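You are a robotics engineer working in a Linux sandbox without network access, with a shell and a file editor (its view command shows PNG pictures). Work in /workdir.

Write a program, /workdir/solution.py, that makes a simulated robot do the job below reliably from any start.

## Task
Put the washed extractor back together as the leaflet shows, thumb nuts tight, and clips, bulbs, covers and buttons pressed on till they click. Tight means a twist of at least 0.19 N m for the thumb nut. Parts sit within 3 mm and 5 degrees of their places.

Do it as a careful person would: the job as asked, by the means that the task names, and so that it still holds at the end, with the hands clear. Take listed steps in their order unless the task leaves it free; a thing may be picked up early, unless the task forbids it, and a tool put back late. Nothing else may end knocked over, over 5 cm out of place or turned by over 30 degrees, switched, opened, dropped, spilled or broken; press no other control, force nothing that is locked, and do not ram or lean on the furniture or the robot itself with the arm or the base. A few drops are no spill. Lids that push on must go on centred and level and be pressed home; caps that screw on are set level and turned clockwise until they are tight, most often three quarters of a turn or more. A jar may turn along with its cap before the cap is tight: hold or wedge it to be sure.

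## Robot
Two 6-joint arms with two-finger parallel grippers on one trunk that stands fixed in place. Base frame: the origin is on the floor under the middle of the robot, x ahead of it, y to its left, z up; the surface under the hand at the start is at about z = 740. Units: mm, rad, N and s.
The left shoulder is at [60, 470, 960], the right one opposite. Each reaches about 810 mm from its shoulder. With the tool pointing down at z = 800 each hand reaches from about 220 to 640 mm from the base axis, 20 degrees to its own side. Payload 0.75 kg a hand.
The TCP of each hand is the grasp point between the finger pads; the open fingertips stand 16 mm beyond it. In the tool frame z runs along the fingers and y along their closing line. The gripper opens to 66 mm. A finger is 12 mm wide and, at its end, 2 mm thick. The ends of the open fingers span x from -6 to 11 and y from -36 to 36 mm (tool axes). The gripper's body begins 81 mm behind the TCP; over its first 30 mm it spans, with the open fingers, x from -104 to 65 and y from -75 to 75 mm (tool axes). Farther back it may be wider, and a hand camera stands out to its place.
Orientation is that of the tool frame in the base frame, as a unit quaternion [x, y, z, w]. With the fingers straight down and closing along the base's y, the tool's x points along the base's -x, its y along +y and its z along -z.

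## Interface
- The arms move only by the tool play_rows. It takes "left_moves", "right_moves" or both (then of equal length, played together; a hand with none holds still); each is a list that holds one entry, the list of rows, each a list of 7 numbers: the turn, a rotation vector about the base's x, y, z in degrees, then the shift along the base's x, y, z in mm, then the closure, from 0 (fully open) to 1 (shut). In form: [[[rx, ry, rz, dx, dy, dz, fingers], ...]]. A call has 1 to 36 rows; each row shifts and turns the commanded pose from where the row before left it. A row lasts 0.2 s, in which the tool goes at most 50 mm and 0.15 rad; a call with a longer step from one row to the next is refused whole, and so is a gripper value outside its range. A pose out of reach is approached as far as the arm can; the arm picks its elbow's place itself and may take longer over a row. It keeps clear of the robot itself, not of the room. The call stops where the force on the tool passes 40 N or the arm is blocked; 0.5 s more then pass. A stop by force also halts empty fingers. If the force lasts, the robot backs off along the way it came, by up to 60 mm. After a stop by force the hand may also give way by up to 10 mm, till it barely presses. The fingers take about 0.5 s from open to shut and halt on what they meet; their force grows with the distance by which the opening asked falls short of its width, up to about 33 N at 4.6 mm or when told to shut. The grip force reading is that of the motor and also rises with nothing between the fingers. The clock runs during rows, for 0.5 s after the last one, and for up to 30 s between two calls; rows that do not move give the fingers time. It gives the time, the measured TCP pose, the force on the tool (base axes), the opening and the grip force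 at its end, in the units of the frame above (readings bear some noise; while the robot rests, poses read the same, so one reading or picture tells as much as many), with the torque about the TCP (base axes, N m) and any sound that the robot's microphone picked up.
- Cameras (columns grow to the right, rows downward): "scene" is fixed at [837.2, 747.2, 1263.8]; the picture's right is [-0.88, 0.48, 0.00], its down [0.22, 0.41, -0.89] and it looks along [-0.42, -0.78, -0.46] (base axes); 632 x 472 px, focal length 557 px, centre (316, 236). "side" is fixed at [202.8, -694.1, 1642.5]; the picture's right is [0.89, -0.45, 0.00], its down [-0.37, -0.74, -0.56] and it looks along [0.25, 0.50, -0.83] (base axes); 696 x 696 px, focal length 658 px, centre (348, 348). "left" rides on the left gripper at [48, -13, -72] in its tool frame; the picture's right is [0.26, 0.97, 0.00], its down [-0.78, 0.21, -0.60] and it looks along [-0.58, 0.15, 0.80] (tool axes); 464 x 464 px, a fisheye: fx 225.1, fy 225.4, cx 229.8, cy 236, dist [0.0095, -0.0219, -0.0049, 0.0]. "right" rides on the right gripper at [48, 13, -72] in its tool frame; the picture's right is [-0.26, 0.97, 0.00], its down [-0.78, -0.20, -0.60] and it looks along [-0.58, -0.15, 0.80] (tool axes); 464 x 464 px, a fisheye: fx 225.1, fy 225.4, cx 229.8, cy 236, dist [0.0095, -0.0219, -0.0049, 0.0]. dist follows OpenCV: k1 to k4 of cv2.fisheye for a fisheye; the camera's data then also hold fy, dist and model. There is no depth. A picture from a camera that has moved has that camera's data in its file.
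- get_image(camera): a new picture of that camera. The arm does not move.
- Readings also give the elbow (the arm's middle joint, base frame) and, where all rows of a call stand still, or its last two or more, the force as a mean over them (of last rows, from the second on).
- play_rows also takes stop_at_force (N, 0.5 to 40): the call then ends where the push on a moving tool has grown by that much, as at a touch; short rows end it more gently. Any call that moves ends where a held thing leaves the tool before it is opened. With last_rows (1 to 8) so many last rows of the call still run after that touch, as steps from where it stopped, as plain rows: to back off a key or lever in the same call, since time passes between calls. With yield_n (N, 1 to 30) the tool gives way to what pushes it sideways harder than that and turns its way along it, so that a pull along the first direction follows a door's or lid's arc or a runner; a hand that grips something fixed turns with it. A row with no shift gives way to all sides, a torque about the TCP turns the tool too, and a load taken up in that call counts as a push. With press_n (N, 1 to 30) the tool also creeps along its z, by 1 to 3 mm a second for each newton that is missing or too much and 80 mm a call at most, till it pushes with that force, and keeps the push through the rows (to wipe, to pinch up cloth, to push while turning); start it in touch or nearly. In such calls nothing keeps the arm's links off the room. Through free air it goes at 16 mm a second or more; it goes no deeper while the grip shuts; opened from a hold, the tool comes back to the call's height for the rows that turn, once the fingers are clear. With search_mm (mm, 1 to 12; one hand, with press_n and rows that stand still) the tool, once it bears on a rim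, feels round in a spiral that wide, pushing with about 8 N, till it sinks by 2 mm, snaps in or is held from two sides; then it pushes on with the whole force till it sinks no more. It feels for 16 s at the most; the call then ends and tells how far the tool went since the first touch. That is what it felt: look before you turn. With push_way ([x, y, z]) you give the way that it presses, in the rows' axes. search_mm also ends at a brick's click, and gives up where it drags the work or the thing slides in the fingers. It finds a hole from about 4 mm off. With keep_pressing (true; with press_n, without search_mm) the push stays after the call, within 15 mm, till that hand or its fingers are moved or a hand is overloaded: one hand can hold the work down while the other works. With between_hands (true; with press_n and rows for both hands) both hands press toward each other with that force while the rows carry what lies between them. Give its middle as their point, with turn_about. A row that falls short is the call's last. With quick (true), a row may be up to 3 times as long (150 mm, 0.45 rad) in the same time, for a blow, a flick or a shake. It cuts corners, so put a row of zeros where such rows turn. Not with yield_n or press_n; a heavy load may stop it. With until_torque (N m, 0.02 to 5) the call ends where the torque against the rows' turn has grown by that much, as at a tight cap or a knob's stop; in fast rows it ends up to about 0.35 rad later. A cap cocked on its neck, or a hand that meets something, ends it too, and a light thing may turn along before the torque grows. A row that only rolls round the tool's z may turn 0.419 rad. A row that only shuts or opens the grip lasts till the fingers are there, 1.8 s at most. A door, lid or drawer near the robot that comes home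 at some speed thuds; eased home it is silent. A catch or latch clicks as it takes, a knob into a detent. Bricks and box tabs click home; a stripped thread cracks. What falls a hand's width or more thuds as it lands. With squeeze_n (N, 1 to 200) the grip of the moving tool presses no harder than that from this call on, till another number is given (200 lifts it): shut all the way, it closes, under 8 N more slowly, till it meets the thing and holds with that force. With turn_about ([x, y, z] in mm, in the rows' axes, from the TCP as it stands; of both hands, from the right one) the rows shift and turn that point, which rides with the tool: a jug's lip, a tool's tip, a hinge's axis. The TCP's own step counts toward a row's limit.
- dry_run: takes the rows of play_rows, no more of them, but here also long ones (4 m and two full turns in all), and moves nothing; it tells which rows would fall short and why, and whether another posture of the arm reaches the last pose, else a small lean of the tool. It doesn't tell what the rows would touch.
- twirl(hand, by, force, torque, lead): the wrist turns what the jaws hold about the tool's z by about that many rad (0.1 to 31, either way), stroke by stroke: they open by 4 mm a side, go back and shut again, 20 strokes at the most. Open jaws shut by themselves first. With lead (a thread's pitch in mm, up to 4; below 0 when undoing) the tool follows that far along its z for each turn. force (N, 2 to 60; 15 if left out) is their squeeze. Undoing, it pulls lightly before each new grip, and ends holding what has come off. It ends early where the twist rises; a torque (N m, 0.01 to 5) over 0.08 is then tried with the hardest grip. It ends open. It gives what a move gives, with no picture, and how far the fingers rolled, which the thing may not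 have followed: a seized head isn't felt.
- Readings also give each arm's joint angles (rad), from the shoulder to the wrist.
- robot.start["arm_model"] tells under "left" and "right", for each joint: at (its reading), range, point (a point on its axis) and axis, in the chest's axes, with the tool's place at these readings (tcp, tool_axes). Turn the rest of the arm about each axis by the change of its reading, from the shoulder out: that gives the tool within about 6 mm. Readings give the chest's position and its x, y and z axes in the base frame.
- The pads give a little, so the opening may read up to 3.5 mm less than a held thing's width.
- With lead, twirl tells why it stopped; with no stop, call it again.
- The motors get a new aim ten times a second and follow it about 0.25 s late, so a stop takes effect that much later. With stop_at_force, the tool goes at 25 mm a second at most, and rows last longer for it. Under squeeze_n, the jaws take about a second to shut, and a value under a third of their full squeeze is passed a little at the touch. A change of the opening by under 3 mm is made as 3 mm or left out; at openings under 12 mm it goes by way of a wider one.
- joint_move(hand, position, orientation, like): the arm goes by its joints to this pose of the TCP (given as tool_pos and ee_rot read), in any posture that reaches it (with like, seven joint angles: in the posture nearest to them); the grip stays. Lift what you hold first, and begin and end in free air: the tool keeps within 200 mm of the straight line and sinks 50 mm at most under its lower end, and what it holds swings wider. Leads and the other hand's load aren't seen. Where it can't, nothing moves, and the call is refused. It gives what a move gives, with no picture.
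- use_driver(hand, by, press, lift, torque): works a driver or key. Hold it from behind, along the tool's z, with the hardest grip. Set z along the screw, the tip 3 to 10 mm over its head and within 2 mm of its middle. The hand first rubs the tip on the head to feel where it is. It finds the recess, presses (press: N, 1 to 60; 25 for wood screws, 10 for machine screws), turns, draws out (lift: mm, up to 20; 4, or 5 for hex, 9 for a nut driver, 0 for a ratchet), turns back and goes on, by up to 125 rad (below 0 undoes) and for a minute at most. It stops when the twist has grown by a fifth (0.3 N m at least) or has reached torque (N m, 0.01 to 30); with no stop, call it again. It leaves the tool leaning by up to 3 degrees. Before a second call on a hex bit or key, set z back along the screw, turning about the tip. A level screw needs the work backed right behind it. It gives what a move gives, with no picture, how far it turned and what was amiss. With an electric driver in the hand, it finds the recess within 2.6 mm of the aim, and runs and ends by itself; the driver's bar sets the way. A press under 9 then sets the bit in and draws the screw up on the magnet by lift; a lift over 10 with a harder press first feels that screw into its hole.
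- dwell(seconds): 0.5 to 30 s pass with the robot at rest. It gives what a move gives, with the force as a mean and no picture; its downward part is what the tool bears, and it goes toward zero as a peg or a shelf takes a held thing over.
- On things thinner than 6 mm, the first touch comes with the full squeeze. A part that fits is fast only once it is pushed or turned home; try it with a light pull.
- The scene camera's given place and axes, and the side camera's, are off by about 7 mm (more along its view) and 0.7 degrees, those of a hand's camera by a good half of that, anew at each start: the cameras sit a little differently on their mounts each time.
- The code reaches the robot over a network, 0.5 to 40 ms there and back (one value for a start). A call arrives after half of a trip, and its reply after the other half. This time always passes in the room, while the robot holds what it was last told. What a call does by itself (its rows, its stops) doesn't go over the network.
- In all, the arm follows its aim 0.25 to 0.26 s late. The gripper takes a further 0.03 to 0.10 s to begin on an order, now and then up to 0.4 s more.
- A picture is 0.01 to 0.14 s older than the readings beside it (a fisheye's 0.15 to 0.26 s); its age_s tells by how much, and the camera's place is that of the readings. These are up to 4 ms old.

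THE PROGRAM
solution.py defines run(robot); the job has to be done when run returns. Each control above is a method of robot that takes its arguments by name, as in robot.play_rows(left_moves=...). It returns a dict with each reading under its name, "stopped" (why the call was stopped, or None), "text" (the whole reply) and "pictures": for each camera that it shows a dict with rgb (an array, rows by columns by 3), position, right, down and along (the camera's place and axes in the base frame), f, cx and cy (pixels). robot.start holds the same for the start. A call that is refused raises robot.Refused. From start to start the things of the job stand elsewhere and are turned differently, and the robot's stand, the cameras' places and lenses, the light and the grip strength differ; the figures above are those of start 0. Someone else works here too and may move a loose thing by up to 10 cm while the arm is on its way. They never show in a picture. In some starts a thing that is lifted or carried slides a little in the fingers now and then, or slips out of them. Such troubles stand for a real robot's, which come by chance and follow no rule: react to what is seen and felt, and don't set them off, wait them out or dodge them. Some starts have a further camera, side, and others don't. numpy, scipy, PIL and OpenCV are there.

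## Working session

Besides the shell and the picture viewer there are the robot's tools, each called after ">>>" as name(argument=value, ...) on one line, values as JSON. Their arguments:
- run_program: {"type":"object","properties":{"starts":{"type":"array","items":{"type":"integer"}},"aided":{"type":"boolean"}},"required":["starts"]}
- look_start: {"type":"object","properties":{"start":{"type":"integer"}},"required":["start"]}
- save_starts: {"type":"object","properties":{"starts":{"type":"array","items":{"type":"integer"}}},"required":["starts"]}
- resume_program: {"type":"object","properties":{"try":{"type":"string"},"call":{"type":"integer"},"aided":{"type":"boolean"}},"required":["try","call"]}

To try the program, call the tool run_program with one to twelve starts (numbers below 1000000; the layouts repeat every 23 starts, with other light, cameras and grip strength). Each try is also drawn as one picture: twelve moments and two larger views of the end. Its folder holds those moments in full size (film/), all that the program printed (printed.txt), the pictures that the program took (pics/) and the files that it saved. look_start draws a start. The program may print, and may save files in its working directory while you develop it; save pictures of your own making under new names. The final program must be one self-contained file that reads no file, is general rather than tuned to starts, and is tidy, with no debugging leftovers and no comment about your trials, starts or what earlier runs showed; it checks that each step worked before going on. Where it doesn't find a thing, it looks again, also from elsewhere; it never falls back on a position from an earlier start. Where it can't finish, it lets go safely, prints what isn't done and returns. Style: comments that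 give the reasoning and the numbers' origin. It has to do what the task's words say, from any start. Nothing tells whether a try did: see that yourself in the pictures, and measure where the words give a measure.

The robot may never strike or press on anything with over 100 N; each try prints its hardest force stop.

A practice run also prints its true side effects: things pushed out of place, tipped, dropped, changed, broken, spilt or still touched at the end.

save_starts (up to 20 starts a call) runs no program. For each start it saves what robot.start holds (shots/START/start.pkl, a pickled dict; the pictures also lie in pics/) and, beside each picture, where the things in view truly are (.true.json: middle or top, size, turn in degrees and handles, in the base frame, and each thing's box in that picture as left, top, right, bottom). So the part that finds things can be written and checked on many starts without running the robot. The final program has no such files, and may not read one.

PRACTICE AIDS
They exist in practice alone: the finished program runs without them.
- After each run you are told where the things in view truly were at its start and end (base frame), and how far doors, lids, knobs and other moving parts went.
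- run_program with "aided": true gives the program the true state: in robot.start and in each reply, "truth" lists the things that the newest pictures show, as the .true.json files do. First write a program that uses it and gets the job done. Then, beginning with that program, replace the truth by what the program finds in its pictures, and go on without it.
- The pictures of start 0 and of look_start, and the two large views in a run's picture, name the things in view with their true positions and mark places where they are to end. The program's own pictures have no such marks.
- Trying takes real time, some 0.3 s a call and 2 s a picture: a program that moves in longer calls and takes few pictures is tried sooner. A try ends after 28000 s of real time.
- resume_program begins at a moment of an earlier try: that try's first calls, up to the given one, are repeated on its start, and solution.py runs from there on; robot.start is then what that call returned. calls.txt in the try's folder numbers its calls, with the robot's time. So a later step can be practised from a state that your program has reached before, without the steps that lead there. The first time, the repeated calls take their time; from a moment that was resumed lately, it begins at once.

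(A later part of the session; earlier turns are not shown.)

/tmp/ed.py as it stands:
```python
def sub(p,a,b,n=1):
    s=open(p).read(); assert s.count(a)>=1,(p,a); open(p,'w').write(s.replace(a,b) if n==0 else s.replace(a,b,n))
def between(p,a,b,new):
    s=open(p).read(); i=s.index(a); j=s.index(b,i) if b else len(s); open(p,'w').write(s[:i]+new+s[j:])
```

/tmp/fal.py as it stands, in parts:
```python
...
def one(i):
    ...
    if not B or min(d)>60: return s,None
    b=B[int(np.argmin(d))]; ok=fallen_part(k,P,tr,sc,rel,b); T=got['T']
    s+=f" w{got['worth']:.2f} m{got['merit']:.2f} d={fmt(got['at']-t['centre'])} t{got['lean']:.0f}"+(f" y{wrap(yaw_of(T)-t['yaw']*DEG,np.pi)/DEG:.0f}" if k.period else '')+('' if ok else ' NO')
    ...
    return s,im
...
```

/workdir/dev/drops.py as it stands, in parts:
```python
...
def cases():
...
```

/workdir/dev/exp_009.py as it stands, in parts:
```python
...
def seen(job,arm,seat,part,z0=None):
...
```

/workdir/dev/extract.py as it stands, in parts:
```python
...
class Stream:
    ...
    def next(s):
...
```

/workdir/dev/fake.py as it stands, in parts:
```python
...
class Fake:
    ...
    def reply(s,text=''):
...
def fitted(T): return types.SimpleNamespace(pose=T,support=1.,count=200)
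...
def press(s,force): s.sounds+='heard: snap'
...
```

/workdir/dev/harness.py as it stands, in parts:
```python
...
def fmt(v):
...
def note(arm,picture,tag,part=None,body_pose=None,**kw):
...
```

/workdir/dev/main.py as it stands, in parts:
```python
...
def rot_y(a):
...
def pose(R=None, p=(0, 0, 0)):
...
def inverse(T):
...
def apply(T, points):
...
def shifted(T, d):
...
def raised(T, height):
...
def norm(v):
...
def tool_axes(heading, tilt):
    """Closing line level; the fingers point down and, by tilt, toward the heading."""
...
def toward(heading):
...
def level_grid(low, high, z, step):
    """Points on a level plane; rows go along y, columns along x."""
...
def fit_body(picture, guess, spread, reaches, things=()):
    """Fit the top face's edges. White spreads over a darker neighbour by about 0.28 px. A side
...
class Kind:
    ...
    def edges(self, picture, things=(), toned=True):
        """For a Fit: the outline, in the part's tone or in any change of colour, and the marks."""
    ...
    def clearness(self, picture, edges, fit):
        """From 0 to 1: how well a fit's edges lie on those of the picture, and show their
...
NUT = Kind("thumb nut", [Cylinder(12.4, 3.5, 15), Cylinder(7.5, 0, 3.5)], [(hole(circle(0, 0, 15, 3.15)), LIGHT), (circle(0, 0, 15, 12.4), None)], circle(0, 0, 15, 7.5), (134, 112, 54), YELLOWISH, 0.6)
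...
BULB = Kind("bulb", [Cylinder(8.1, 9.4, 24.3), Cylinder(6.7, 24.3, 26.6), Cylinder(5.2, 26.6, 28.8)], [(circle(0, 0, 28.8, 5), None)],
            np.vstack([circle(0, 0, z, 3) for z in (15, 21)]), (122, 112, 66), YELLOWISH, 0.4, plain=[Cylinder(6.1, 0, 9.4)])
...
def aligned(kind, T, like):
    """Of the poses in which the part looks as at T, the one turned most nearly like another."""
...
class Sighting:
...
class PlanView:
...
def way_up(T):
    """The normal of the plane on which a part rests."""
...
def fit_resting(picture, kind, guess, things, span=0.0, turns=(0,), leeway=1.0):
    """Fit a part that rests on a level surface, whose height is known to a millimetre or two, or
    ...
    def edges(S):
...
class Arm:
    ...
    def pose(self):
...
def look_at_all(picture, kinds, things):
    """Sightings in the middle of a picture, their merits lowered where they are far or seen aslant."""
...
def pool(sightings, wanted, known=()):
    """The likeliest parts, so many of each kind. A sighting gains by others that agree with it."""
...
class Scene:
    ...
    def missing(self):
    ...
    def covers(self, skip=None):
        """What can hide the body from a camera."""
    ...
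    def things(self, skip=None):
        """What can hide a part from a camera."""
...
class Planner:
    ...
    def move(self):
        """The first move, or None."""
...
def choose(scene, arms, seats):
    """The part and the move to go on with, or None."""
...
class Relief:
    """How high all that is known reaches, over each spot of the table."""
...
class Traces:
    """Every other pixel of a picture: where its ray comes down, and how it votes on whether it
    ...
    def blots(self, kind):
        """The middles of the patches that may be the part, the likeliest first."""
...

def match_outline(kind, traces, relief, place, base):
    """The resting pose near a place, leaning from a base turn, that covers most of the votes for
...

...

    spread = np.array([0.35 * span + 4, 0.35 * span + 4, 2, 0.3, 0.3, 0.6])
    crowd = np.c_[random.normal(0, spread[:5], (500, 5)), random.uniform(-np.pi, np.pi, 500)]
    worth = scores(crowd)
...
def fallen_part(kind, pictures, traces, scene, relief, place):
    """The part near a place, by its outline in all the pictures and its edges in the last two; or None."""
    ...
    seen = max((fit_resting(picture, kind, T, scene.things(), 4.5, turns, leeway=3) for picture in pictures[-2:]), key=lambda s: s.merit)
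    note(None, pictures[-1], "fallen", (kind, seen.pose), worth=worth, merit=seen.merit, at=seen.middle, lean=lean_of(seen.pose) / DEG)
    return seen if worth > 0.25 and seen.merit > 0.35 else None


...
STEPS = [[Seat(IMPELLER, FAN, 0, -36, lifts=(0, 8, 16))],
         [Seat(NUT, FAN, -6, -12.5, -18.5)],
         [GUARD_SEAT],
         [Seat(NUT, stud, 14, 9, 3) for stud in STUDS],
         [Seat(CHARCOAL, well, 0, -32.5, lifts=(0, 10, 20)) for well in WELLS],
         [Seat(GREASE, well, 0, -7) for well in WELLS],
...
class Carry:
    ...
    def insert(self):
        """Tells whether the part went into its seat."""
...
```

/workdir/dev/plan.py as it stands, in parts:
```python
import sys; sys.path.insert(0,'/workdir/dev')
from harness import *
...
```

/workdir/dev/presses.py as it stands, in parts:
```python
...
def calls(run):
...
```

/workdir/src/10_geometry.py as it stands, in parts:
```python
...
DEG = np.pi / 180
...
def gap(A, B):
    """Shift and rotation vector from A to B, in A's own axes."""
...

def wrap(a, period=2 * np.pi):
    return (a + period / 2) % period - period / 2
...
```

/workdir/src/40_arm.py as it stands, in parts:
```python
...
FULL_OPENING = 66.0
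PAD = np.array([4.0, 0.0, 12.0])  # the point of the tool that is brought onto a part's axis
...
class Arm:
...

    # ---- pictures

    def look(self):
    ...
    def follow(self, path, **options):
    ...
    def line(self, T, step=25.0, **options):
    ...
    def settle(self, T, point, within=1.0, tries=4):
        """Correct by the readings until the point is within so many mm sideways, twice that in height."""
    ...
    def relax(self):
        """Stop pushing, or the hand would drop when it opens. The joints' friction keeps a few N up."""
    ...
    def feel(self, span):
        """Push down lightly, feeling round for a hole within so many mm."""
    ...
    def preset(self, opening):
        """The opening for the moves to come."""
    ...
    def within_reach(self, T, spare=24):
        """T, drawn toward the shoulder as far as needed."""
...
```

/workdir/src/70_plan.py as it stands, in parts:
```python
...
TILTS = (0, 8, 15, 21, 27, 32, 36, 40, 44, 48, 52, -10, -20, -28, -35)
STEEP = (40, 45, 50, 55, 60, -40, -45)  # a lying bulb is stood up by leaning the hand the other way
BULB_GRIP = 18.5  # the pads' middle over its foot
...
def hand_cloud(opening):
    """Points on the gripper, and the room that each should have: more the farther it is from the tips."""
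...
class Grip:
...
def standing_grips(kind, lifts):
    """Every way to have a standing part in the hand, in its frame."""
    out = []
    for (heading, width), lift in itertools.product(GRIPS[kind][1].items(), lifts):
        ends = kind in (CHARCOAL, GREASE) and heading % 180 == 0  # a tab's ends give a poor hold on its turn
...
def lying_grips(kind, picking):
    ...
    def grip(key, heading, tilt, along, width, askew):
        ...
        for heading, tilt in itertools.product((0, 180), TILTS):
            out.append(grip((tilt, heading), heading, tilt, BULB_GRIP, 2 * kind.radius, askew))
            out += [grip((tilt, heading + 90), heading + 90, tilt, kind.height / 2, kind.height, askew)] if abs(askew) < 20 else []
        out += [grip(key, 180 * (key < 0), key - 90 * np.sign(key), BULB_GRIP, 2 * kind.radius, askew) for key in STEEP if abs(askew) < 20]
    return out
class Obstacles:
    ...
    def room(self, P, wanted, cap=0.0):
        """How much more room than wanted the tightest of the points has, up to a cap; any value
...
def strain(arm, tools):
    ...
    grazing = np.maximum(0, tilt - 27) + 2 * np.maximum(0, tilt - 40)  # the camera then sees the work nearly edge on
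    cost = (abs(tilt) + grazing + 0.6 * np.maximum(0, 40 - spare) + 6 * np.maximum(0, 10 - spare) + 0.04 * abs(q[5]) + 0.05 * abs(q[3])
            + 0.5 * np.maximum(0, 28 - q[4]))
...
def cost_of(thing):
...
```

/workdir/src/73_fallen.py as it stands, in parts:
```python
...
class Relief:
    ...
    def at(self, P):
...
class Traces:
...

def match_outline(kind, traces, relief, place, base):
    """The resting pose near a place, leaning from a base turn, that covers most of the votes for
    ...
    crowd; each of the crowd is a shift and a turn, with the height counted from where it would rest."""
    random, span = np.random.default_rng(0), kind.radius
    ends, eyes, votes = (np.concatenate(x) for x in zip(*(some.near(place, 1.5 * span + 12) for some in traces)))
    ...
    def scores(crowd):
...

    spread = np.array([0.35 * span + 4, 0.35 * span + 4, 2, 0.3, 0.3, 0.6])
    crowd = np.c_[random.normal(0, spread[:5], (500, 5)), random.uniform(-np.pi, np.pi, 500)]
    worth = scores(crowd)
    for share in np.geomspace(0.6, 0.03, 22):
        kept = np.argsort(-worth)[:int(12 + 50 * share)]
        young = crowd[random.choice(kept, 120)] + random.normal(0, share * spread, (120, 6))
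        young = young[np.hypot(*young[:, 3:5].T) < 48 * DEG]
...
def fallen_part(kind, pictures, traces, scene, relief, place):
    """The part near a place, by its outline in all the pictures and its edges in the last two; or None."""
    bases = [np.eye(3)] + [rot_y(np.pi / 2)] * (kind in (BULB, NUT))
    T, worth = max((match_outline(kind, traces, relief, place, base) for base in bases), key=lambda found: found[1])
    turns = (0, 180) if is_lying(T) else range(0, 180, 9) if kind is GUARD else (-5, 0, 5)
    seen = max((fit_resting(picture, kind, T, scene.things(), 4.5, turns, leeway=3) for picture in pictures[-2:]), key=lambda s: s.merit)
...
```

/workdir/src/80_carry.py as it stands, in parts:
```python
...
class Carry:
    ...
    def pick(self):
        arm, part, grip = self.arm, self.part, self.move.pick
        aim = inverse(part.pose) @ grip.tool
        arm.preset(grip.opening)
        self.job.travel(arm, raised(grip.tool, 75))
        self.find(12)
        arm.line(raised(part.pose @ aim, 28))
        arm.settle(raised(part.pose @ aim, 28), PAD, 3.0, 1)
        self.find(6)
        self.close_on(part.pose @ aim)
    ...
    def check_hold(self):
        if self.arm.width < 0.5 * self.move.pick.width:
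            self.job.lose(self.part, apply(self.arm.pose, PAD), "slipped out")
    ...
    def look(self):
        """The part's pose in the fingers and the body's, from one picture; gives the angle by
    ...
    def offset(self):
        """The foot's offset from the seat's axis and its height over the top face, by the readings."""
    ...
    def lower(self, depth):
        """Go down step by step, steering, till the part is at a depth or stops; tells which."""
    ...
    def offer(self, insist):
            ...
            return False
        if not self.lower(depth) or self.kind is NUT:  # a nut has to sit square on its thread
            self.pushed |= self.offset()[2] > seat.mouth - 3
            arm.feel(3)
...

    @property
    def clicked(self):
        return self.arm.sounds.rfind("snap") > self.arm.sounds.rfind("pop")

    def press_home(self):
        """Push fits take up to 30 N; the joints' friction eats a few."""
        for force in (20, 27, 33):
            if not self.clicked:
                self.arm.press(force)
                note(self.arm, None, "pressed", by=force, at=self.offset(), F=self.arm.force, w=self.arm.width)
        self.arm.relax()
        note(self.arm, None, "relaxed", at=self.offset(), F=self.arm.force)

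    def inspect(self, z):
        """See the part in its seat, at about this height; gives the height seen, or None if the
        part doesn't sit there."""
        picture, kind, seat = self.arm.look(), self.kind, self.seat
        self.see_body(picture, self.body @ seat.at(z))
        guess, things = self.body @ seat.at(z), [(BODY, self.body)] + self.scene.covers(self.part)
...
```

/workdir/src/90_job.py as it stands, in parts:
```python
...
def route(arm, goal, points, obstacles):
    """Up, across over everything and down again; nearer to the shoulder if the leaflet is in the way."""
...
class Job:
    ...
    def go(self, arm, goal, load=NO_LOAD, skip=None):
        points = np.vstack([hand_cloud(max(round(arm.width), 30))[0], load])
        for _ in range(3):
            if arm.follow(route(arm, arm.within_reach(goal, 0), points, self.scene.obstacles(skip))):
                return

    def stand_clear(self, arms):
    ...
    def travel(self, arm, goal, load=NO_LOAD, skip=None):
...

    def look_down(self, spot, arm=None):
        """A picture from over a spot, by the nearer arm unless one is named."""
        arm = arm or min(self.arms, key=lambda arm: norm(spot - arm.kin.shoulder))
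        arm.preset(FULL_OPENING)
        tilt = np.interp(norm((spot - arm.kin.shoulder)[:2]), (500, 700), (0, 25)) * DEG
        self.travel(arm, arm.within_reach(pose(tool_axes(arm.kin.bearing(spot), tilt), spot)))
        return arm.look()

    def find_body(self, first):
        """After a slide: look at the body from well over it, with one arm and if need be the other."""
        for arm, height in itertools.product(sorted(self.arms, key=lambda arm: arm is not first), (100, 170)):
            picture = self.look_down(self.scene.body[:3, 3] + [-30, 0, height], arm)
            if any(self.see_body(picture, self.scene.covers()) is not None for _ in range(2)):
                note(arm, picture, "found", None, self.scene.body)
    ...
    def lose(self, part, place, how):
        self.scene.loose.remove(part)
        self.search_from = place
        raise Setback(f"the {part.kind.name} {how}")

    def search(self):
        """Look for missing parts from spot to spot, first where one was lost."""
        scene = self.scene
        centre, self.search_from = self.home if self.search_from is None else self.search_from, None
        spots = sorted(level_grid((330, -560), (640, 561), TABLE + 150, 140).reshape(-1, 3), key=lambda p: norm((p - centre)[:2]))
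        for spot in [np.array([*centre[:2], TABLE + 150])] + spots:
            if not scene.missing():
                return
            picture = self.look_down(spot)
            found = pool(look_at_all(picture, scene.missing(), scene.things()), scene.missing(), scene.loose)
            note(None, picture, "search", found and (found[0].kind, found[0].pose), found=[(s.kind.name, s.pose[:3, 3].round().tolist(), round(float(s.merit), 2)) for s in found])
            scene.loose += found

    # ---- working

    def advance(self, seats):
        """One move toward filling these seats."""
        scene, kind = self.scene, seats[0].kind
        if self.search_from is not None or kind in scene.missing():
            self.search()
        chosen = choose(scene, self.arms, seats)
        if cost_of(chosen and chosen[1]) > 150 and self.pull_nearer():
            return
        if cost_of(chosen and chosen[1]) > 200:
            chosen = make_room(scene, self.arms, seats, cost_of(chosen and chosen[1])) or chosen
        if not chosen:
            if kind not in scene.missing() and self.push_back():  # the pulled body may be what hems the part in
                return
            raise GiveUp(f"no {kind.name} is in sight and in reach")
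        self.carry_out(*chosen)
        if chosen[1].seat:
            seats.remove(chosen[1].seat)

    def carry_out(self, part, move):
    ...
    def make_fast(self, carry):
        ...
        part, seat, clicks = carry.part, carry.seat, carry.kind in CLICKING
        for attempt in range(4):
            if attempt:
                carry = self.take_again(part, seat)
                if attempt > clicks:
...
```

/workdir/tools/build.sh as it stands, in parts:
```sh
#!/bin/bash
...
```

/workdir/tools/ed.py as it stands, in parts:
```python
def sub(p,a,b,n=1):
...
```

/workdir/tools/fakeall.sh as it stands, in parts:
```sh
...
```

View /workdir/v/m1.png

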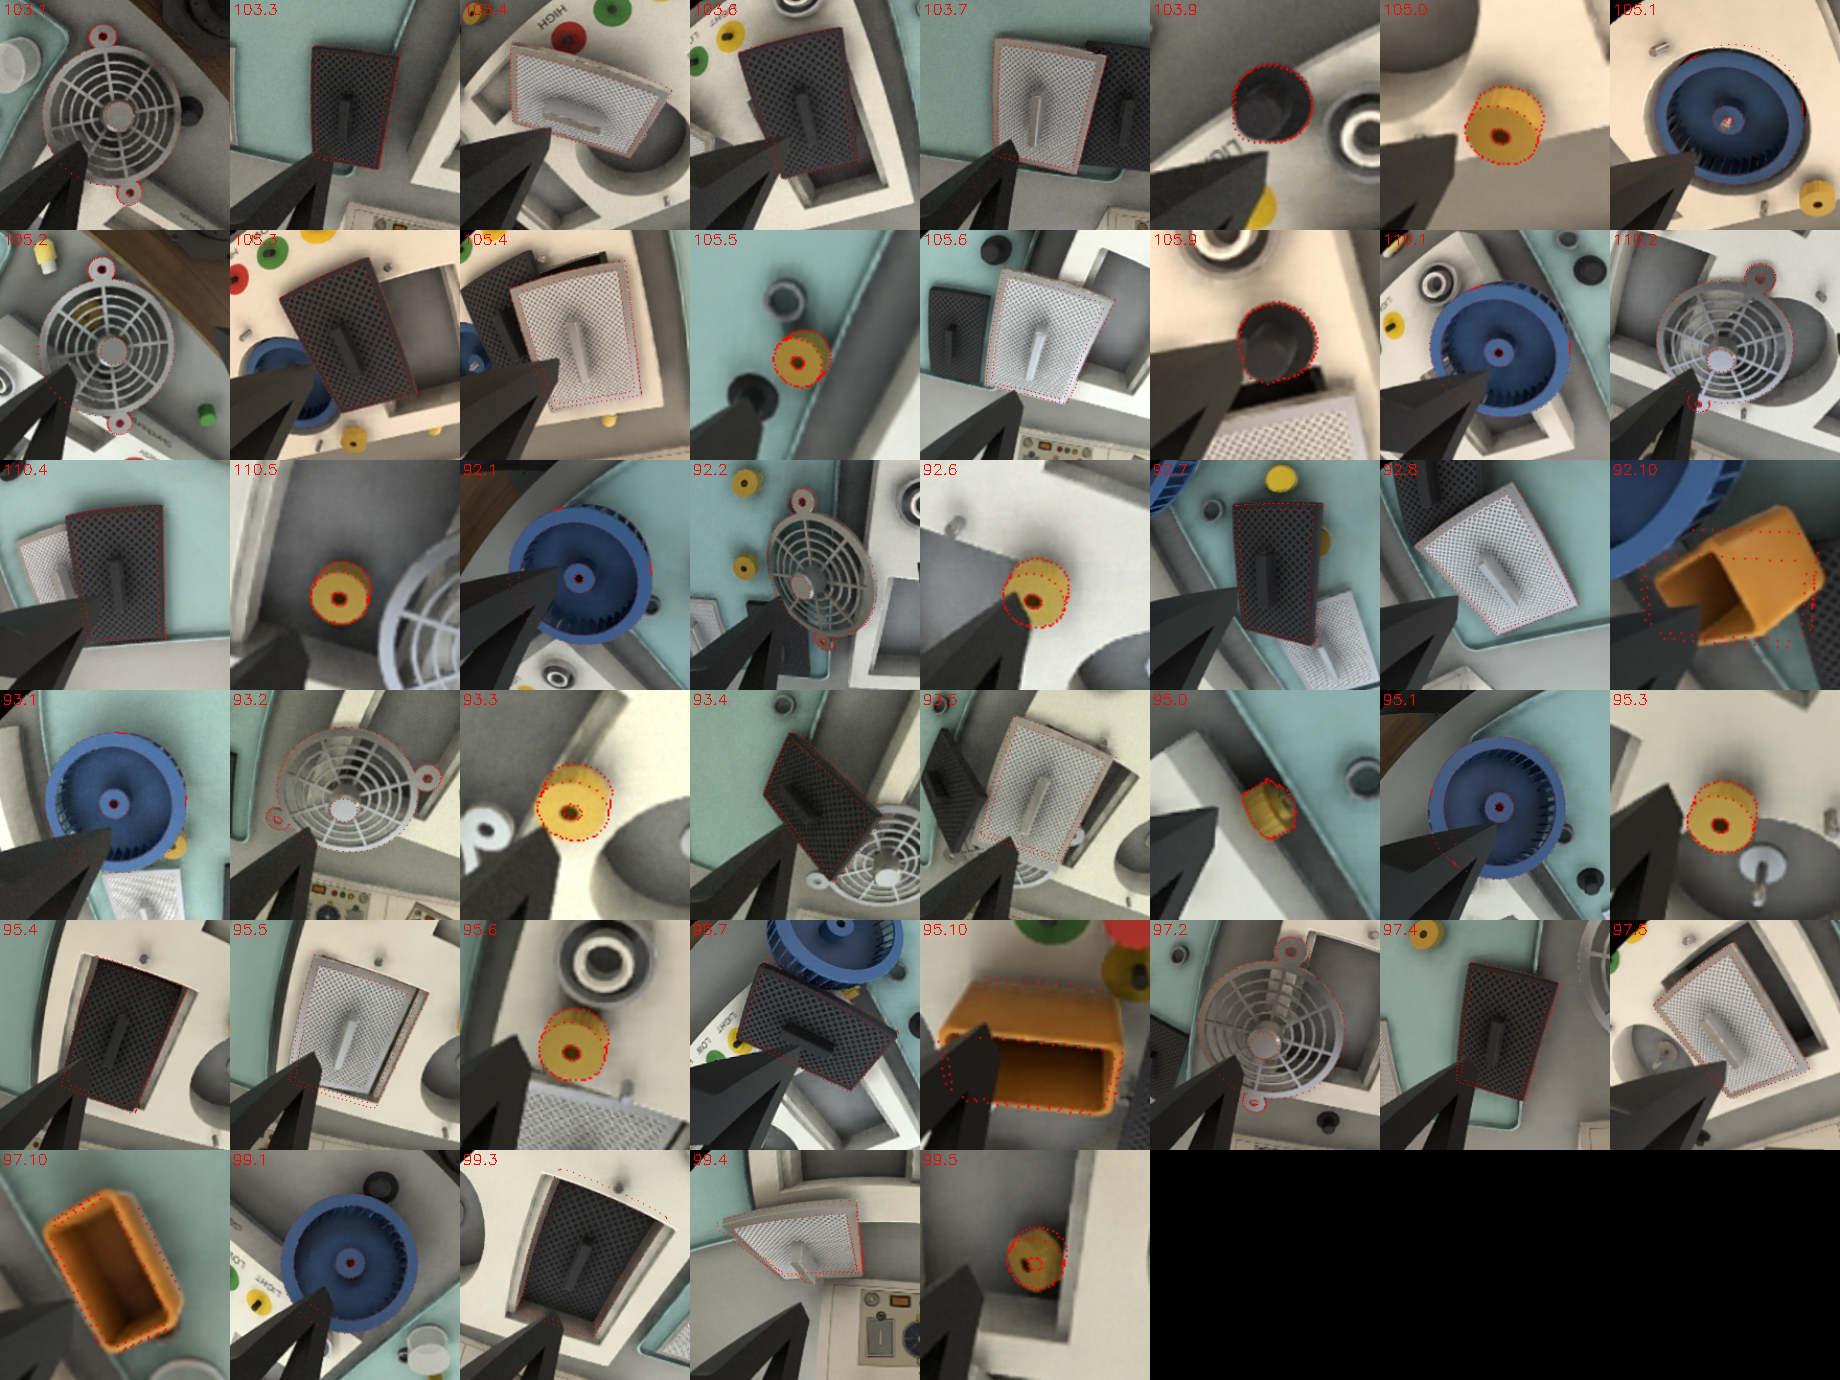

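```bash
cd /workdir && mv src/73_fallen.py src/77_fallen.py && python3 - <<'E'
import sys; sys.path.insert(0,'tools')
from ed import *
f='src/77_fallen.py'
between(f,'def match_outline(','    random, span','''def match_outline(kind, traces, relief, place, base, spread):
    """The resting pose near a place, leaning from a base turn, that covers most of the votes for
    the part and fewest of those against it, and its worth. Found by breeding from the best of a
    crowd; each of the crowd is a shift and a turn, with the height counted from where it would rest."""
''')
between(f,'    spread = np.array([0.35 * span','    worth = scores(crowd)','''    crowd = random.normal(0, spread, (500, 6)) * [1, 1, 1, 1, 1, 4]
''')
sub(f,'random.normal(0, share * spread, (120, 6))','share * random.normal(0, spread, (120, 6))')
between(f,'    bases = [np.eye(3)]','    turns = (0, 180)','''    wide, homes = 0.35 * kind.radius + 4, [scene.body @ seat.at(0) for seats in STEPS for seat in seats if seat.kind is kind]
    starts = [(place, base, (wide, wide, 2, 0.3, 0.3, 0.6)) for base in [np.eye(3)] + [rot_y(np.pi / 2)] * (kind in (BULB, NUT))]
    starts += [(T[:3, 3], T[:3, :3], (3, 3, 2, 0.2, 0.2, 0.02)) for T in homes if norm(T[:2, 3] - place[:2]) < 0.8 * kind.radius]  # too narrow to hit by chance
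    T, worth = max((match_outline(kind, traces, relief, *start) for start in starts), key=lambda found: found[1])
''')
E
bash tools/build.sh; sed -i "s/^def one/if len(sys.argv)>1: C=[r for r in C if r['id'] in sys.argv[1:]]\ndef one/" /tmp/fal.py; python3 /tmp/fal.py 95.4 95.5 99.3 93.5 103.6 92.10 99.5 105.1 93.1 95.7
```

```text
103.6  charco t19  z805.0 blots [ 14. 255.] w1.02 m0.27 d=[8.6 5.1 5.7] t10 y6 NO
105.1  impell t0   z770.0 blots [6.] w1.66 m0.91 d=[3.2 1.7 0.4] t0
92.10  grease t40  z776.0 blots [260.  40.] w0.42 m0.95 d=[3.6 1.9 0.4] t39 y1
93.1   impell t1   z776.0 blots [8.] w2.05 m0.98 d=[-1.5 0.0 -0.8] t0
93.5   grease t11  z813.0 blots [20.] w0.56 m1.00 d=[-2.7 1.0 3.7] t13 y-1
95.4   charco t17  z787.0 blots [6.] w1.19 m0.97 d=[0.2 1.0 10.3] t9 y2
95.5   grease t12  z796.0 blots [4.] w0.91 m0.81 d=[0.2 2.3 13.9] t0 y1
95.7   charco t12  z811.0 blots [ 29. 175.] w0.80 m0.61 d=[1.9 3.2 -2.1] t5 y-1
99.3   charco t0   z771.0 blots [  7. 120.] w1.13 m1.00 d=[-2.3 -3.3 12.3] t7 y1
99.5   thumb  t39  z770.0 blots [2.] w1.60 m0.47 d=[-3.7 0.5 -2.6] t0
```

```bash
cd /workdir && cat > /tmp/seat.py <<'E'
import sys; sys.path.insert(0,'/workdir/dev')
from drops import *
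for r in cases():
    if r['id'] in '95.4 95.5 99.3 103.6 105.1 93.1 97.5 110.2'.split():
        k=r['kind']; sc=r['scene']; seat=min((s for st in STEPS for s in st if s.kind is k),key=lambda s:norm(apply(sc.body,(*s.place,0))-r['truth']['centre']))
        o=[]
        for p in r['views']:
            B=fit_body(p,sc.body,[3]*3+[.4*DEG]*3,(7,4,3,2,2),sc.covers()+[(k.solids,sc.body@seat.at(seat.depth))]); T=B.pose@seat.at(seat.depth)
            f=Fit(p,T,k.edges(p,[(BODY,B.pose)],k not in PALE),(4,3,2),T,[1,1,1,.01,.01,.02],doubt=.3)
            o.append(f"body {B.support:.2f} sup {f.support:.2f} clear {k.clearness(p,k.edges(p,[(BODY,B.pose)],k not in PALE),f):.2f} {fmt(gap(T,f.pose))}")
        print(r['id'],k.name[:6],r['truth']['tilt'],r['truth']['centre'][2],' | '.join(o))
E
python3 /tmp/seat.py
```

```text
103.6 charco 19 805.0 body 0.93 sup 0.29 clear 0.15 [-0.3 -0.2 -0.0 0.1 0.0 -0.4] | body 0.94 sup 0.32 clear 0.21 [1.3 -1.4 -1.0 -0.3 -0.1 -0.3]
105.1 impell 0 770.0 body 0.95 sup 0.89 clear 0.89 [-0.3 0.1 -0.2 0.0 -0.0 -0.0] | body 0.95 sup 0.86 clear 0.86 [0.2 -0.0 -0.5 0.2 -0.3 -0.0]
110.2 guard 0 802.0 body 0.95 sup 0.51 clear 0.31 [0.6 0.1 -0.5 -0.3 -0.2 0.5] | body 0.95 sup 0.38 clear 0.24 [-0.3 1.6 0.6 -0.2 -0.1 -0.5]
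93.1 impell 1 776.0 body 0.92 sup 0.00 clear 0.00 [0.0 0.0 0.0 0.0 0.0 0.0] | body 1.00 sup 0.05 clear 0.00 [0.0 0.0 0.0 -0.0 0.0 0.0]
95.4 charco 17 787.0 body 0.88 sup 0.63 clear 0.75 [-2.8 -1.6 0.2 -0.3 -0.1 0.1] | body 0.97 sup 0.39 clear 0.29 [-0.7 -0.5 0.4 -0.2 -0.0 0.5]
95.5 grease 12 796.0 body 0.78 sup 0.60 clear 0.70 [1.3 -1.6 -0.0 0.1 0.0 -0.1] | body 0.97 sup 0.57 clear 0.58 [-1.9 -0.6 0.9 -0.1 0.0 0.1]
97.5 grease 0 803.0 body 0.94 sup 0.51 clear 0.41 [-1.5 -0.5 1.5 0.2 -0.0 -0.0] | body 0.87 sup 0.48 clear 0.37 [-0.1 -1.8 0.7 -0.2 -0.2 -0.0]
99.3 charco 0 771.0 body 1.00 sup 0.83 clear 1.00 [-0.4 -0.5 0.1 -0.1 -0.1 -0.1] | body 1.00 sup 0.83 clear 1.00 [0.1 -0.3 0.4 -0.2 -0.1 -0.1]
```

```bash
cd /workdir && python3 - <<'E'
import sys; sys.path.insert(0,'tools')
from ed import *
f='src/77_fallen.py'
sub(f,'place, base, spread):','place, base):')
sub(f,'''    crowd = random.normal(0, spread, (500, 6))''','''    spread = np.array([0.35 * span + 4, 0.35 * span + 4, 2, 0.3, 0.3, 0.6])
    crowd = random.normal(0, spread, (700, 6))''')
between(f,'    wide, homes = ','    turns = (0, 180)','''    for T in (scene.body @ seat.at(seat.rest) for seats in STEPS for seat in seats if seat.kind is kind):  # in a well, the outline tells little
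        fits = (fit_resting(picture, kind, T, scene.things(), leeway=3) for picture in pictures[-2:])
        if norm(T[:2, 3] - place[:2]) < kind.radius and all(seen.merit > 0.7 and coincide(seen.pose, T) for seen in fits):
            return Sighting(kind, T, 1.0)
    bases = [np.eye(3)] + [rot_y(np.pi / 2)] * (kind in (BULB, NUT))
    T, worth = max((match_outline(kind, traces, relief, place, base) for base in bases), key=lambda found: found[1])
''')
sub('src/10_geometry.py','''def wrap(''','''def coincide(A, B, within=6.0):
    """Whether two poses are within so many mm of each other; a degree counts as one."""
    return norm(gap(A, B) / [1, 1, 1, DEG, DEG, DEG]) < within


def wrap(''')
E
bash tools/build.sh; sed -i "s/T=got\['T'\]/T=ok.pose if ok else got['T']; got=got or dict(worth=9,merit=1,at=ok.middle,lean=0)/" /tmp/fal.py;  python3 /tmp/fal.py 95.4 95.5 99.3 93.5 103.6 92.10 99.5 105.1 93.1 95.7 97.5 110.2
```

```text
103.6  charco t19  z805.0 blots [ 14. 255.] w0.95 m0.79 d=[-1.4 1.2 8.6] t7 y-1
105.1  impell t0   z770.0 blots [6.] w9.00 m1.00 d=[3.6 1.2 0.5] t0
110.2  guard  t0   z802.0 blots [22.] w0.67 m0.87 d=[6.8 0.1 2.7] t0 y-0
92.10  grease t40  z776.0 blots [260.  40.] w0.43 m0.83 d=[2.9 2.2 1.1] t39 y-0
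93.1   impell t1   z776.0 blots [8.] w2.05 m0.97 d=[-1.5 0.0 -0.7] t0
93.5   grease t11  z813.0 blots [20.] w0.51 m0.92 d=[0.3 0.8 -6.3] t0 y1
95.4   charco t17  z787.0 blots [6.] w1.02 m0.96 d=[0.2 1.0 10.5] t9 y2
95.5   grease t12  z796.0 blots [4.] w0.86 m0.87 d=[0.5 -2.6 10.1] t7 y2
95.7   charco t12  z811.0 blots [ 29. 175.] w0.72 m0.01 d=[-41.3 28.7 4.1] t8 y-71 NO
97.5   grease t0   z803.0 blots [9.] w0.87 m1.00 d=[1.1 1.0 3.1] t0 y-0
99.3   charco t0   z771.0 blots [  7. 120.] w9.00 m1.00 d=[-4.0 1.2 0.4] t0 y1
99.5   thumb  t39  z770.0 blots [2.] w1.61 m0.46 d=[-3.7 0.5 -2.5] t0
```

```bash
cd /workdir && python3 - <<'E'
import sys; sys.path.insert(0,'tools')
from ed import *
f='src/77_fallen.py'
sub(f,'''    note(None, pictures[-1], "fallen"''','''    for picture in pictures[-2:] * 3:  # each view corrects what the other one can't tell
        seen = max(seen, fit_resting(picture, kind, seen.pose, scene.things(), leeway=3), key=lambda s: s.merit + 0.2 * (s is not seen))
    note(None, pictures[-1], "fallen"''')
E
bash tools/build.sh; python3 /tmp/fal.py | awk '{$6="";$7=""; print}' | grep -v "thumb\|clip\|impell" | cut -c1-100
```

```text
103.1 guard t30 z777.0 blots   m0.96 d=[-1.3 1.3 1.1] t30 y-0
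103.3 charco t7 z760.0 blots   m1.00 d=[1.8 1.8 -1.2] t6 y0
103.4 grease t20 z816.0 blots   m1.00 d=[-1.3 1.4 0.5] t20 y1
103.6 charco t19 z805.0 blots   255.] w0.95 m0.81 d=[-1.4 1.1 7.4] t8 y-1
103.7 grease t8 z761.0 blots   m1.00 d=[1.5 1.5 -1.0] t8 y0
105.2 guard t29 z776.0 blots   m0.93 d=[4.2 -0.3 1.4] t30 y0
105.3 charco t0 z803.0 blots   w1.17 m1.00 d=[2.8 1.3 -0.7] t0 y0
105.4 grease t9 z809.0 blots   m1.00 d=[2.4 1.1 0.3] t8 y0
105.6 grease t0 z803.0 blots   m1.00 d=[6.0 1.6 -0.3] t1 y1
110.2 guard t0 z802.0 blots   m0.88 d=[6.7 0.1 2.8] t0 y-0
110.4 charco t8 z761.0 blots   185.] w0.96 m1.00 d=[4.0 1.7 5.3] t7 y0
92.2 guard t29 z780.0 blots   m0.85 d=[5.8 1.9 2.0] t28 y0
92.7 charco t18 z765.0 blots   132.] w1.04 m0.96 d=[2.6 2.5 0.3] t18 y0
92.8 grease t11 z765.0 blots   m1.00 d=[3.2 2.2 0.2] t10 y0
92.10 grease t40 z776.0 blots   w0.43 m0.83 d=[2.9 2.1 1.1] t39 y-0
93.2 guard t0 z802.0 blots   m0.85 d=[-2.7 -0.5 0.9] t0 y0
93.4 charco t40 z787.0 blots   m0.95 d=[-1.7 -1.9 -0.4] t40 y0
93.5 grease t11 z813.0 blots   m0.99 d=[-0.1 0.7 -8.2] t0 y1
95.4 charco t17 z787.0 blots   m0.86 d=[-0.2 1.3 12.4] t7 y1
95.5 grease t12 z796.0 blots   m0.92 d=[1.4 -0.8 5.4] t2 y1
95.7 charco t12 z811.0 blots   175.] w0.72 m0.00 d=[-49.4 34.2 6.4] t13 y-72 NO
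95.10 grease t0 z808.0 blots   m0.81 d=[4.9 2.8 -1.3] t0 y0
97.2 guard t0 z802.0 blots   m0.41 d=[1.7 1.7 4.2] t0 y-88
97.4 charco t7 z760.0 blots   m1.00 d=[3.7 0.7 2.0] t6 y-0
97.5 grease t0 z803.0 blots   m1.00 d=[0.7 0.7 2.8] t0 y-0
97.10 grease t9 z764.0 blots   238.] w0.76 m0.94 d=[0.9 0.3 1.0] t10 y0
99.3 charco t0 z771.0 blots   120.] w9.00 m1.00 d=[-4.0 1.2 0.4] t0 y1
99.4 grease t38 z782.0 blots   m0.88 d=[-8.2 0.8 2.4] t44 y-1
```

```bash
cd /workdir && python3 - <<'E'
import sys; sys.path.insert(0,'tools')
from ed import *
f='src/77_fallen.py'
between(f,'    for picture in pictures[-2:] * 3','    note(None, pictures[-1]','')
sub(f,'seen.merit > 0.35 else None','seen.merit > 0.45 else None')
f='src/70_plan.py'
sub(f,'STEEP = (40, 45, 50, 55, 60, -40, -45)  # a lying bulb','STEEP = (40, 44, 48, 52, 56, 60, -40, -45)  # a lying part')
sub(f,'''    out = []
    for askew in (0, 15''','''    out, along = [], BULB_GRIP * kind.height / BULB.height
    for askew in (0, 15''')
sub(f,'heading, tilt, BULB_GRIP, 2','heading, tilt, along, 2')
sub(f,'np.sign(key), BULB_GRIP, 2','np.sign(key), along, 2')
sub(f,'''    cost = (abs(tilt) + grazing +''','''    roll = np.degrees(np.arcsin(abs(tools[..., 2, 1])))  # on a part that leans
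    cost = (abs(tilt) + roll + grazing +''')
f='src/80_carry.py'
sub(f,'''        aim = inverse(part.pose) @ grip.tool
''','''        aim, away = inverse(part.pose) @ grip.tool, way_up(part.pose)
''')
sub(f,'''        arm.line(raised(part.pose @ aim, 28))
        arm.settle(raised(part.pose @ aim, 28), PAD, 3.0, 1)
''','''        arm.line(shifted(part.pose @ aim, 28 * away))
        arm.settle(shifted(part.pose @ aim, 28 * away), PAD, 3.0, 1)
''')
sub(f,'''        if not self.lower(depth) or self.kind is NUT:  # a nut has to sit square on its thread
''','''        if self.kind in (NUT, COVER) or not self.lower(depth):  # these two go in by so little that a catch doesn't show
''')
between(f,'    def press_home(','    def inspect(','''    def press_home(self):
        """Push fits take up to 30 N; the joints' friction eats a few. A part that bears on a rim
        doesn't yield to force, so it is eased round before the hardest push."""
        for force in (20, 27, 33):
            if force > 30 and not self.clicked:
                self.arm.relax()
                self.arm.feel(3)
            if not self.clicked:
                self.arm.press(force)
                note(self.arm, None, "pressed", by=force, at=self.offset(), F=self.arm.force, w=self.arm.width)
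        self.arm.relax()
        note(self.arm, None, "relaxed", at=self.offset(), F=self.arm.force)

''')
f='src/90_job.py'
sub(f,'''        for _ in range(3):
            if arm.follow(route(arm, arm.within_reach(goal, 0), points, self.scene.obstacles(skip))):
                return
''','''        for _ in range(3):
            if arm.follow(route(arm, arm.within_reach(goal, 0), points, self.scene.obstacles(skip))) or (skip and arm.dropped):
                return
''')
between(f,'    def look_down(','    def find_body','''    def look_down(self, spot, arm=None):
        """A picture from over a spot, by the nearer arm unless one is named."""
        arm = arm or self.nearer_arm(spot)
        arm.preset(FULL_OPENING)
        bearing, tilt = arm.kin.bearing(spot), np.interp(norm((spot - arm.kin.shoulder)[:2]), (500, 700), (0, 25)) * DEG
        views, obstacles = [arm.within_reach(pose(tool_axes(bearing, tilt), spot - back * toward(bearing))) for back in range(0, 160, 15)], self.scene.obstacles()
        self.travel(arm, next((T for T in views if obstacles.room(apply(T, hand_cloud(FULL_OPENING)[0]), 12) >= 0), views[0]))
        return arm.look()

    def nearer_arm(self, spot):
        return min(self.arms, key=lambda arm: norm(spot - arm.kin.shoulder))

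''')
between(f,'    def search(self)','    # ---- working','''    def search(self):
        """Look for missing parts from spot to spot, first where one was lost."""
        scene, examined = self.scene, []
        centre, self.search_from = self.home if self.search_from is None else self.search_from, None
        spots = sorted(level_grid((330, -560), (640, 561), TABLE + 160, 140).reshape(-1, 3), key=lambda p: norm((p - centre)[:2]))
        for spot in [np.array([*centre[:2], TABLE + 160])] + spots:
            if not scene.missing():
                return
            picture = self.look_down(spot)
            found = pool(look_at_all(picture, scene.missing(), scene.things()), scene.missing(), scene.loose)
            note(None, picture, "search", found and (found[0].kind, found[0].pose), found=[(s.kind.name, s.pose[:3, 3].round().tolist(), round(float(s.merit), 2)) for s in found])
            scene.loose += [s for s in found if s.merit > 0.8]
            for kind in scene.missing():
                self.examine(kind, picture, examined)
            scene.loose += pool(found, scene.missing(), scene.loose)

    def examine(self, kind, picture, examined):
        """Look from both sides at the blots of a picture that may be a fallen part of this kind,
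        unless they are among those examined before."""
        scene, relief = self.scene, Relief(self.scene)
        first = Traces(picture, kind, scene, relief)
        for place in first.blots(kind)[:3]:
            if kind in scene.missing() and not any(k is kind and norm(place - p) < 25 and seen > 1 for k, p, seen in examined):
                arm = self.nearer_arm(place)
                out = toward(arm.kin.bearing(place))
                over = np.array([*place[:2], max(place[2] + 75, TABLE + 125)]) + 15 * out
                pictures = [self.look_down(over + side * np.cross(UP, out), arm) for side in (45, -45)]
                part = fallen_part(kind, pictures, [first] + [Traces(p, kind, scene, relief) for p in pictures], scene, relief, place)
                scene.loose += [part] if part else []
                examined.append((kind, place, 1 + sum(k is kind and norm(place - p) < 25 for k, p, _ in examined)))

''')
between(f,'''        chosen = choose(scene, self.arms, seats)
        if cost_of''','''        if cost_of(chosen and chosen[1]) > 150''','''        for part, seat in itertools.product(scene.loose, seats):
            home = scene.body @ seat.at(seat.depth)
            if part.kind is kind and seat.rest == seat.depth and coincide(home, aligned(kind, part.pose, home)):  # it has fallen into place
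                return self.tick_off(part, seat)
        chosen = choose(scene, self.arms, seats)
''')
sub(f,'''        if chosen[1].seat:
            seats.remove(chosen[1].seat)
''','')
sub(f,'''        self.scene.loose.remove(part)
        self.scene.fitted.append(Sighting(part.kind, move.seat.at(move.seat.depth), 1.0))
''','''        self.tick_off(part, move.seat)

    def tick_off(self, part, seat):
        self.scene.loose.remove(part)
        self.scene.fitted.append(Sighting(part.kind, seat.at(seat.depth), 1.0))
        next(seats for seats in self.to_do if seat in seats).remove(seat)
''')
sub(f,'for attempt in range(4):\n            if attempt:\n                carry = self.take','for attempt in range(6):\n            if attempt:\n                carry = self.take')
f='src/40_arm.py'
sub(f,'''    # ---- pictures
''','''    @property
    def dropped(self):
        return "left the tool" in (self.reply["stopped"] or "")

    # ---- pictures
''')
sub('src/80_carry.py','if self.arm.width < 0.5 * self.move.pick.width:','if self.arm.dropped or self.arm.width < 0.5 * self.move.pick.width:')
E
python3 - <<'E'
import sys; sys.path.insert(0,'/workdir/dev')
from presses import *
L=calls('016_start66'); print([ (r['stopped'],r['right_width']) for n,kw,r in L[746:750]])
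E
sed -n 1,200p dev/fake.py | head -90
```

```text
[(None, 23.4), ('stopped in row 5 (right hand): the held thing left the tool; the commanded pose is now the measured one', 0.0), (None, 0.0), (None, 65.7)]
"""kinematic smoke test of the whole job: python3 dev/fake.py LAYOUT..."""
import sys; sys.path.insert(0,'/workdir/dev')
from harness import *
import harness, types
from plan import scene_of
class Fake:
    Refused=RuntimeError
    def __init__(s,n):
        s.start=pickle.load(open(f'/workdir/shots/{n}/start.pkl','rb')); s.cmd={}; s.w={'left':66,'right':66}; s.t=0; s.grip=20; s.short=0
    def reply(s,text=''):
        r=dict(text=text,stopped=None,time_s=s.t)
        for k,T in s.cmd.items(): r.update({k+'_ee_rot':Rotation.from_matrix(T[:3,:3]).as_quat(),k+'_tool_pos':T[:3,3].copy(),k+'_width':s.w[k],k+'_wrist_force':[0,0,0],k+'_wrist_torque':[0,0,.4],k+'_grip_force':0})
        return r
    def dwell(s,seconds): s.t+=seconds; return s.reply()
    def get_image(s,camera): return dict(pictures={camera:s.start['pictures'][camera]},text='')
    def play_rows(s,**kw):
        k='left' if 'left_moves' in kw else 'right'; rows=kw[k+'_moves'][0]; assert 1<=len(rows)<=36
        for r in rows:
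            assert norm(r[:3])*DEG<=.15 and norm(r[3:6])<=50 and 0<=r[6]<=1,r
            T=s.cmd[k]; s.cmd[k]=pose(from_rotvec(np.array(r[:3])*DEG)@T[:3,:3],T[:3,3]+r[3:6]); s.w[k]=s.grip if r[6]==1 else 66*(1-r[6])
            s.short+=s.kin[k].reach_left(s.cmd[k])<-6
        s.t+=.2*len(rows)+.5; return s.reply()
def fitted(T): return types.SimpleNamespace(pose=T,support=1.,count=200)
Arm.develop=lambda s,p,*a:p
main.fit_resting=lambda p,k,T,*a,**kw:Sighting(k,T,1.)
main.fit_held=lambda p,k,T,*a:fitted(T)
main.guard_spin=lambda *a:0.
main.fit_body=lambda p,T,*a:fitted(T)
main.Fit=lambda p,T,*a,**kw:fitted(T)
real=harness.note; main.note=lambda arm,picture,*a,**kw:real(arm,None,*a,**kw)
close=Carry.close_on
def close_on(s,*a): F.grip=s.move.pick.width; close(s,*a)
Carry.close_on=close_on
def press(s,force): s.sounds+='heard: snap'
Arm.press=press
Arm.look=lambda s:(s.read(s.robot.dwell(seconds=.6)),types.SimpleNamespace(tool=s.pose,pose=s.pose@s.mount))[1]
for n in sys.argv[1:]:
    os.makedirs(f'/tmp/fake{n}',exist_ok=True); os.chdir(f'/tmp/fake{n}'); S['f']=None; t=time.time()
    F=Fake(n); arms,sc=scene_of(n); robot=wrap_robot(F); job=Job(robot); F.kin={a.name:a.kin for a in arms}
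    for a,b in zip(job.arms,arms):
        a.kin,a.parking=b.kin,b.parking; F.cmd[a.name]=a.parking; a.dead_band=lambda:np.zeros(6); a.command=a.kin.forward
    for a in job.arms: a.read(F.reply())
    job.scene=sc; job.home=sc.body[:3,3]; harness.save=lambda *a:None; print(n,end=' '); full(robot,job); print(f'   sim {F.t:.0f} cpu {time.time()-t:.0f} short {F.short}',flush=True)
    L=open('notes.txt').read().split('\n'); import re; o=[]; n=0
    for l in L:
        if ' SLIDE' in l: o.append('SLIDE'+re.sub(r'\.\d','',l.split('shift=')[1]))
        m=re.search(r'(\w) MOVE (.*) at=.*tilts=\[(\S+) (\S+)\] cost=(\S+) to=(\S+)',l)
        if m:
            n+=1
            if float(m[4])>33 and not 'bulb' in m[2] or float(m[5])>190 and m[6]=='seat': o.append(f"{m[2][:5]}:{m[1]}{float(m[3]):.0f}/{float(m[4]):.0f}{'' if m[6]=='seat' else '>'}c{float(m[5]):.0f}")
        m=re.search(r'SWEEP +tilt=(\S+) by=(\S+)',l)
        if m and float(m[1])>30: o.append(f'sweep{m[1]}/{float(m[2]):.0f}')
    print('  ',n,'moves',' '.join(o),flush=True)
```

```bash
cd /workdir && python3 - <<'E'
import sys; sys.path.insert(0,'tools')
from ed import *
sub('src/80_carry.py','if self.arm.dropped or self.arm.width <','if self.arm.width <')
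f='src/90_job.py'
sub(f,'''not any(k is kind and norm(place - p) < 25 and seen > 1 for k, p, seen in examined):
''','''sum(k is kind and norm(place - p) < 25 for k, p in examined) < 2:
                examined.append((kind, place))
''')
sub(f,'''                examined.append((kind, place, 1 + sum(k is kind and norm(place - p) < 25 for k, p, _ in examined)))
''','')
sub(f,'unless they are among those examined before.','unless they have been examined twice.')
E
bash tools/build.sh; bash tools/fakeall.sh 2>&1 | cut -c1-200
```

```text
0  cpu 24  26 moves greas:l-35/-35c225
1  cpu 19  23 moves sweep36/75
2  cpu 20  24 moves sweep40/60
3  cpu 16  24 moves 
4  cpu 21  26 moves SLIDE[-84 11 0] SLIDE[76 -10 0] SLIDE[43 -5 0]
5  cpu 20  25 moves 
6  cpu 21  24 moves sweep40/75 SLIDE[-69 9 0] SLIDE[64 -8 0] SLIDE[31 -4 0]
7  cpu 25  29 moves 
8  cpu 21  26 moves SLIDE[-34 -20 0] SLIDE[30 17 0]
9  cpu 36  30 moves SLIDE[-111 29 0] SLIDE[103 -27 0] SLIDE[65 -17 0] SLIDE[28 -7 0]
10  cpu 23  26 moves SLIDE[-111 -29 0] SLIDE[107 28 0] SLIDE[83 22 0] SLIDE[58 15 0] SLIDE[35 9 0]
11  cpu 19  23 moves 
12  cpu 17  23 moves sweep32/75 SLIDE[-85 0 0] clip:r40/40c242 SLIDE[76 -0 0] SLIDE[37 -0 0]
13  cpu 20  27 moves SLIDE[-70 0 0] SLIDE[65 -0 0] SLIDE[31 -0 0]
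14  cpu 25  27 moves SLIDE[-54 -7 0] SLIDE[51 6 0] SLIDE[24 3 0]
15  cpu 16  23 moves SLIDE[-54 -7 0] SLIDE[46 6 0]
16  cpu 17  25 moves sweep32/75 SLIDE[-99 -13 0] SLIDE[94 12 0] SLIDE[60 8 0] SLIDE[26 3 0]
17  cpu 27  29 moves SLIDE[-114 15 0] SLIDE[106 -14 0] SLIDE[73 -9 0] SLIDE[39 -5 0]
18  cpu 24  25 moves 
19  cpu 30  28 moves SLIDE[-70 0 0] green:r40/40c243 SLIDE[63 0 0] SLIDE[36 0 0]
20  cpu 20  25 moves sweep32/75 SLIDE[-114 15 0] SLIDE[108 -14 0] SLIDE[67 -8 0] SLIDE[25 -3 0]
21  cpu 16  24 moves 
22  cpu 45  28 moves impel:l36/36>c466 SLIDE[-99 13 0] greas:l48/48>c330 greas:r36/36c208 SLIDE[94 -12 0] SLIDE[61 -8 0] SLIDE[28 -3 0]
```

```bash
cd /workdir && grep -h "MOVE\|SLIDE\|slid\|SWEEP\|TIGHT\|checkpoint" runs/022_start112/notes.txt | sed -n 4,26p | cut -c1-150; grep -h "MOVE\|SLIDE\|slid\|SWEEP" /tmp/fake20/notes.txt | sed -n 4,14p | cut -c1-150
```

```text
115 t171 r MOVE impeller at=[340.2 9.3 740.0] tilts=[27.0 27.0] cost=150.44 to=seat
131 t196 r sight impeller held=0.91 slid=[-2.3 0.1 -0.0 0.1 -0.5 -0.1] w=20.60
134 t198 r sight impeller held=0.93 slid=[-0.0 0.0 -0.0 0.1 -0.0 -0.1] w=20.60
138 t202 r sight impeller held=0.76 slid=[-0.0 0.0 0.0 -0.0 -0.0 0.1] w=20.60
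145 t209 r sight impeller held=0.73 slid=[-0.1 -0.2 0.1 0.1 -0.2 -0.2] w=20.60
149 t213 == checkpoint thumb nut
149 t213 r MOVE thumb nut at=[520.3 -335.1 743.3] tilts=[27.0 27.0] cost=114.14 to=seat
162 t230 r sight thumb nut held=0.94 slid=[-2.0 -0.2 0.1 0.1 0.5 -0.2] w=23.70
165 t233 r sight thumb nut held=0.94 slid=[-0.1 -0.0 0.0 0.1 -0.2 -0.1] w=23.70
177 t262 r SWEEP  tilt=32 by=75.00 cost=93.11
522 t718 r TIGHT  turned=7.22 firm=3 misses=0 z=-18.46
522 t718 == checkpoint guard
522 t718 r MOVE guard at=[438.7 -422.8 743.2] tilts=[-28.0 -28.0] cost=130.10 to=seat
535 t739 r sight guard held=0.88 slid=[-0.1 0.0 0.2 0.4 0.2 -0.2] w=22.70
540 t744 r sight guard held=0.86 slid=[-0.0 -0.0 0.1 -0.1 0.1 0.3] w=22.70
547 t751 r sight guard held=0.83 slid=[-0.0 -0.0 -0.1 -0.2 -0.3 0.3] w=22.70
551 t755 r sight guard held=0.80 slid=[-0.1 -0.0 -0.3 1.0 0.2 0.6] w=22.70
555 t759 == checkpoint thumb nut
555 t759 r MOVE thumb nut at=[314.3 -287.4 739.4] tilts=[15.0 15.0] cost=88.12 to=seat
569 t780 r sight thumb nut held=0.97 slid=[-2.4 -0.1 -0.4 -0.0 0.7 0.0] w=23.30
574 t784 r sight thumb nut held=1.00 slid=[-0.2 -0.1 0.3 0.1 -0.1 -0.1] w=23.30
589 t816 r SWEEP  tilt=27 by=105.00 cost=63.72
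833 t1169 r TIGHT  turned=6.67 firm=3 misses=0 z=3.28
24 t39 r sight impeller held=1.00 slid=[0.0 -0.0 0.0 -0.0 -0.0 -0.0] w=22
26 t40 r sight impeller held=1.00 slid=[0.0 0.0 0.0 0.0 0.0 0.0] w=22
30 t44 r sight impeller held=1.00 slid=[0.0 0.0 0.0 0.0 0.0 0.0] w=22
34 t49 r sight impeller held=1.00 slid=[0.0 0.0 0.0 0.0 -0.0 -0.0] w=22
37 t51 r MOVE thumb nut at=[521.4 -334.8 743.2] tilts=[27.0 27.0] cost=116.31 to=seat
46 t65 r sight thumb nut held=1.00 slid=[0.0 -0.0 0.0 -0.0 -0.0 -0.0] w=24.60
48 t67 r sight thumb nut held=1.00 slid=[-0.0 0.0 -0.0 0.0 -0.0 -0.0] w=24.60
56 t76 r SWEEP  tilt=32 by=75.00 cost=94.11
211 t322 r MOVE guard at=[439.6 -422.4 743.4] tilts=[-27.9 -28.0] cost=131.64 to=seat
220 t340 r sight guard held=1.00 slid=[-0.0 -0.0 -0.0 -0.0 0.0 0.0] w=22
222 t341 r sight guard held=1.00 slid=[-0.0 -0.0 0.0 0.0 -0.0 -0.0] w=22
```

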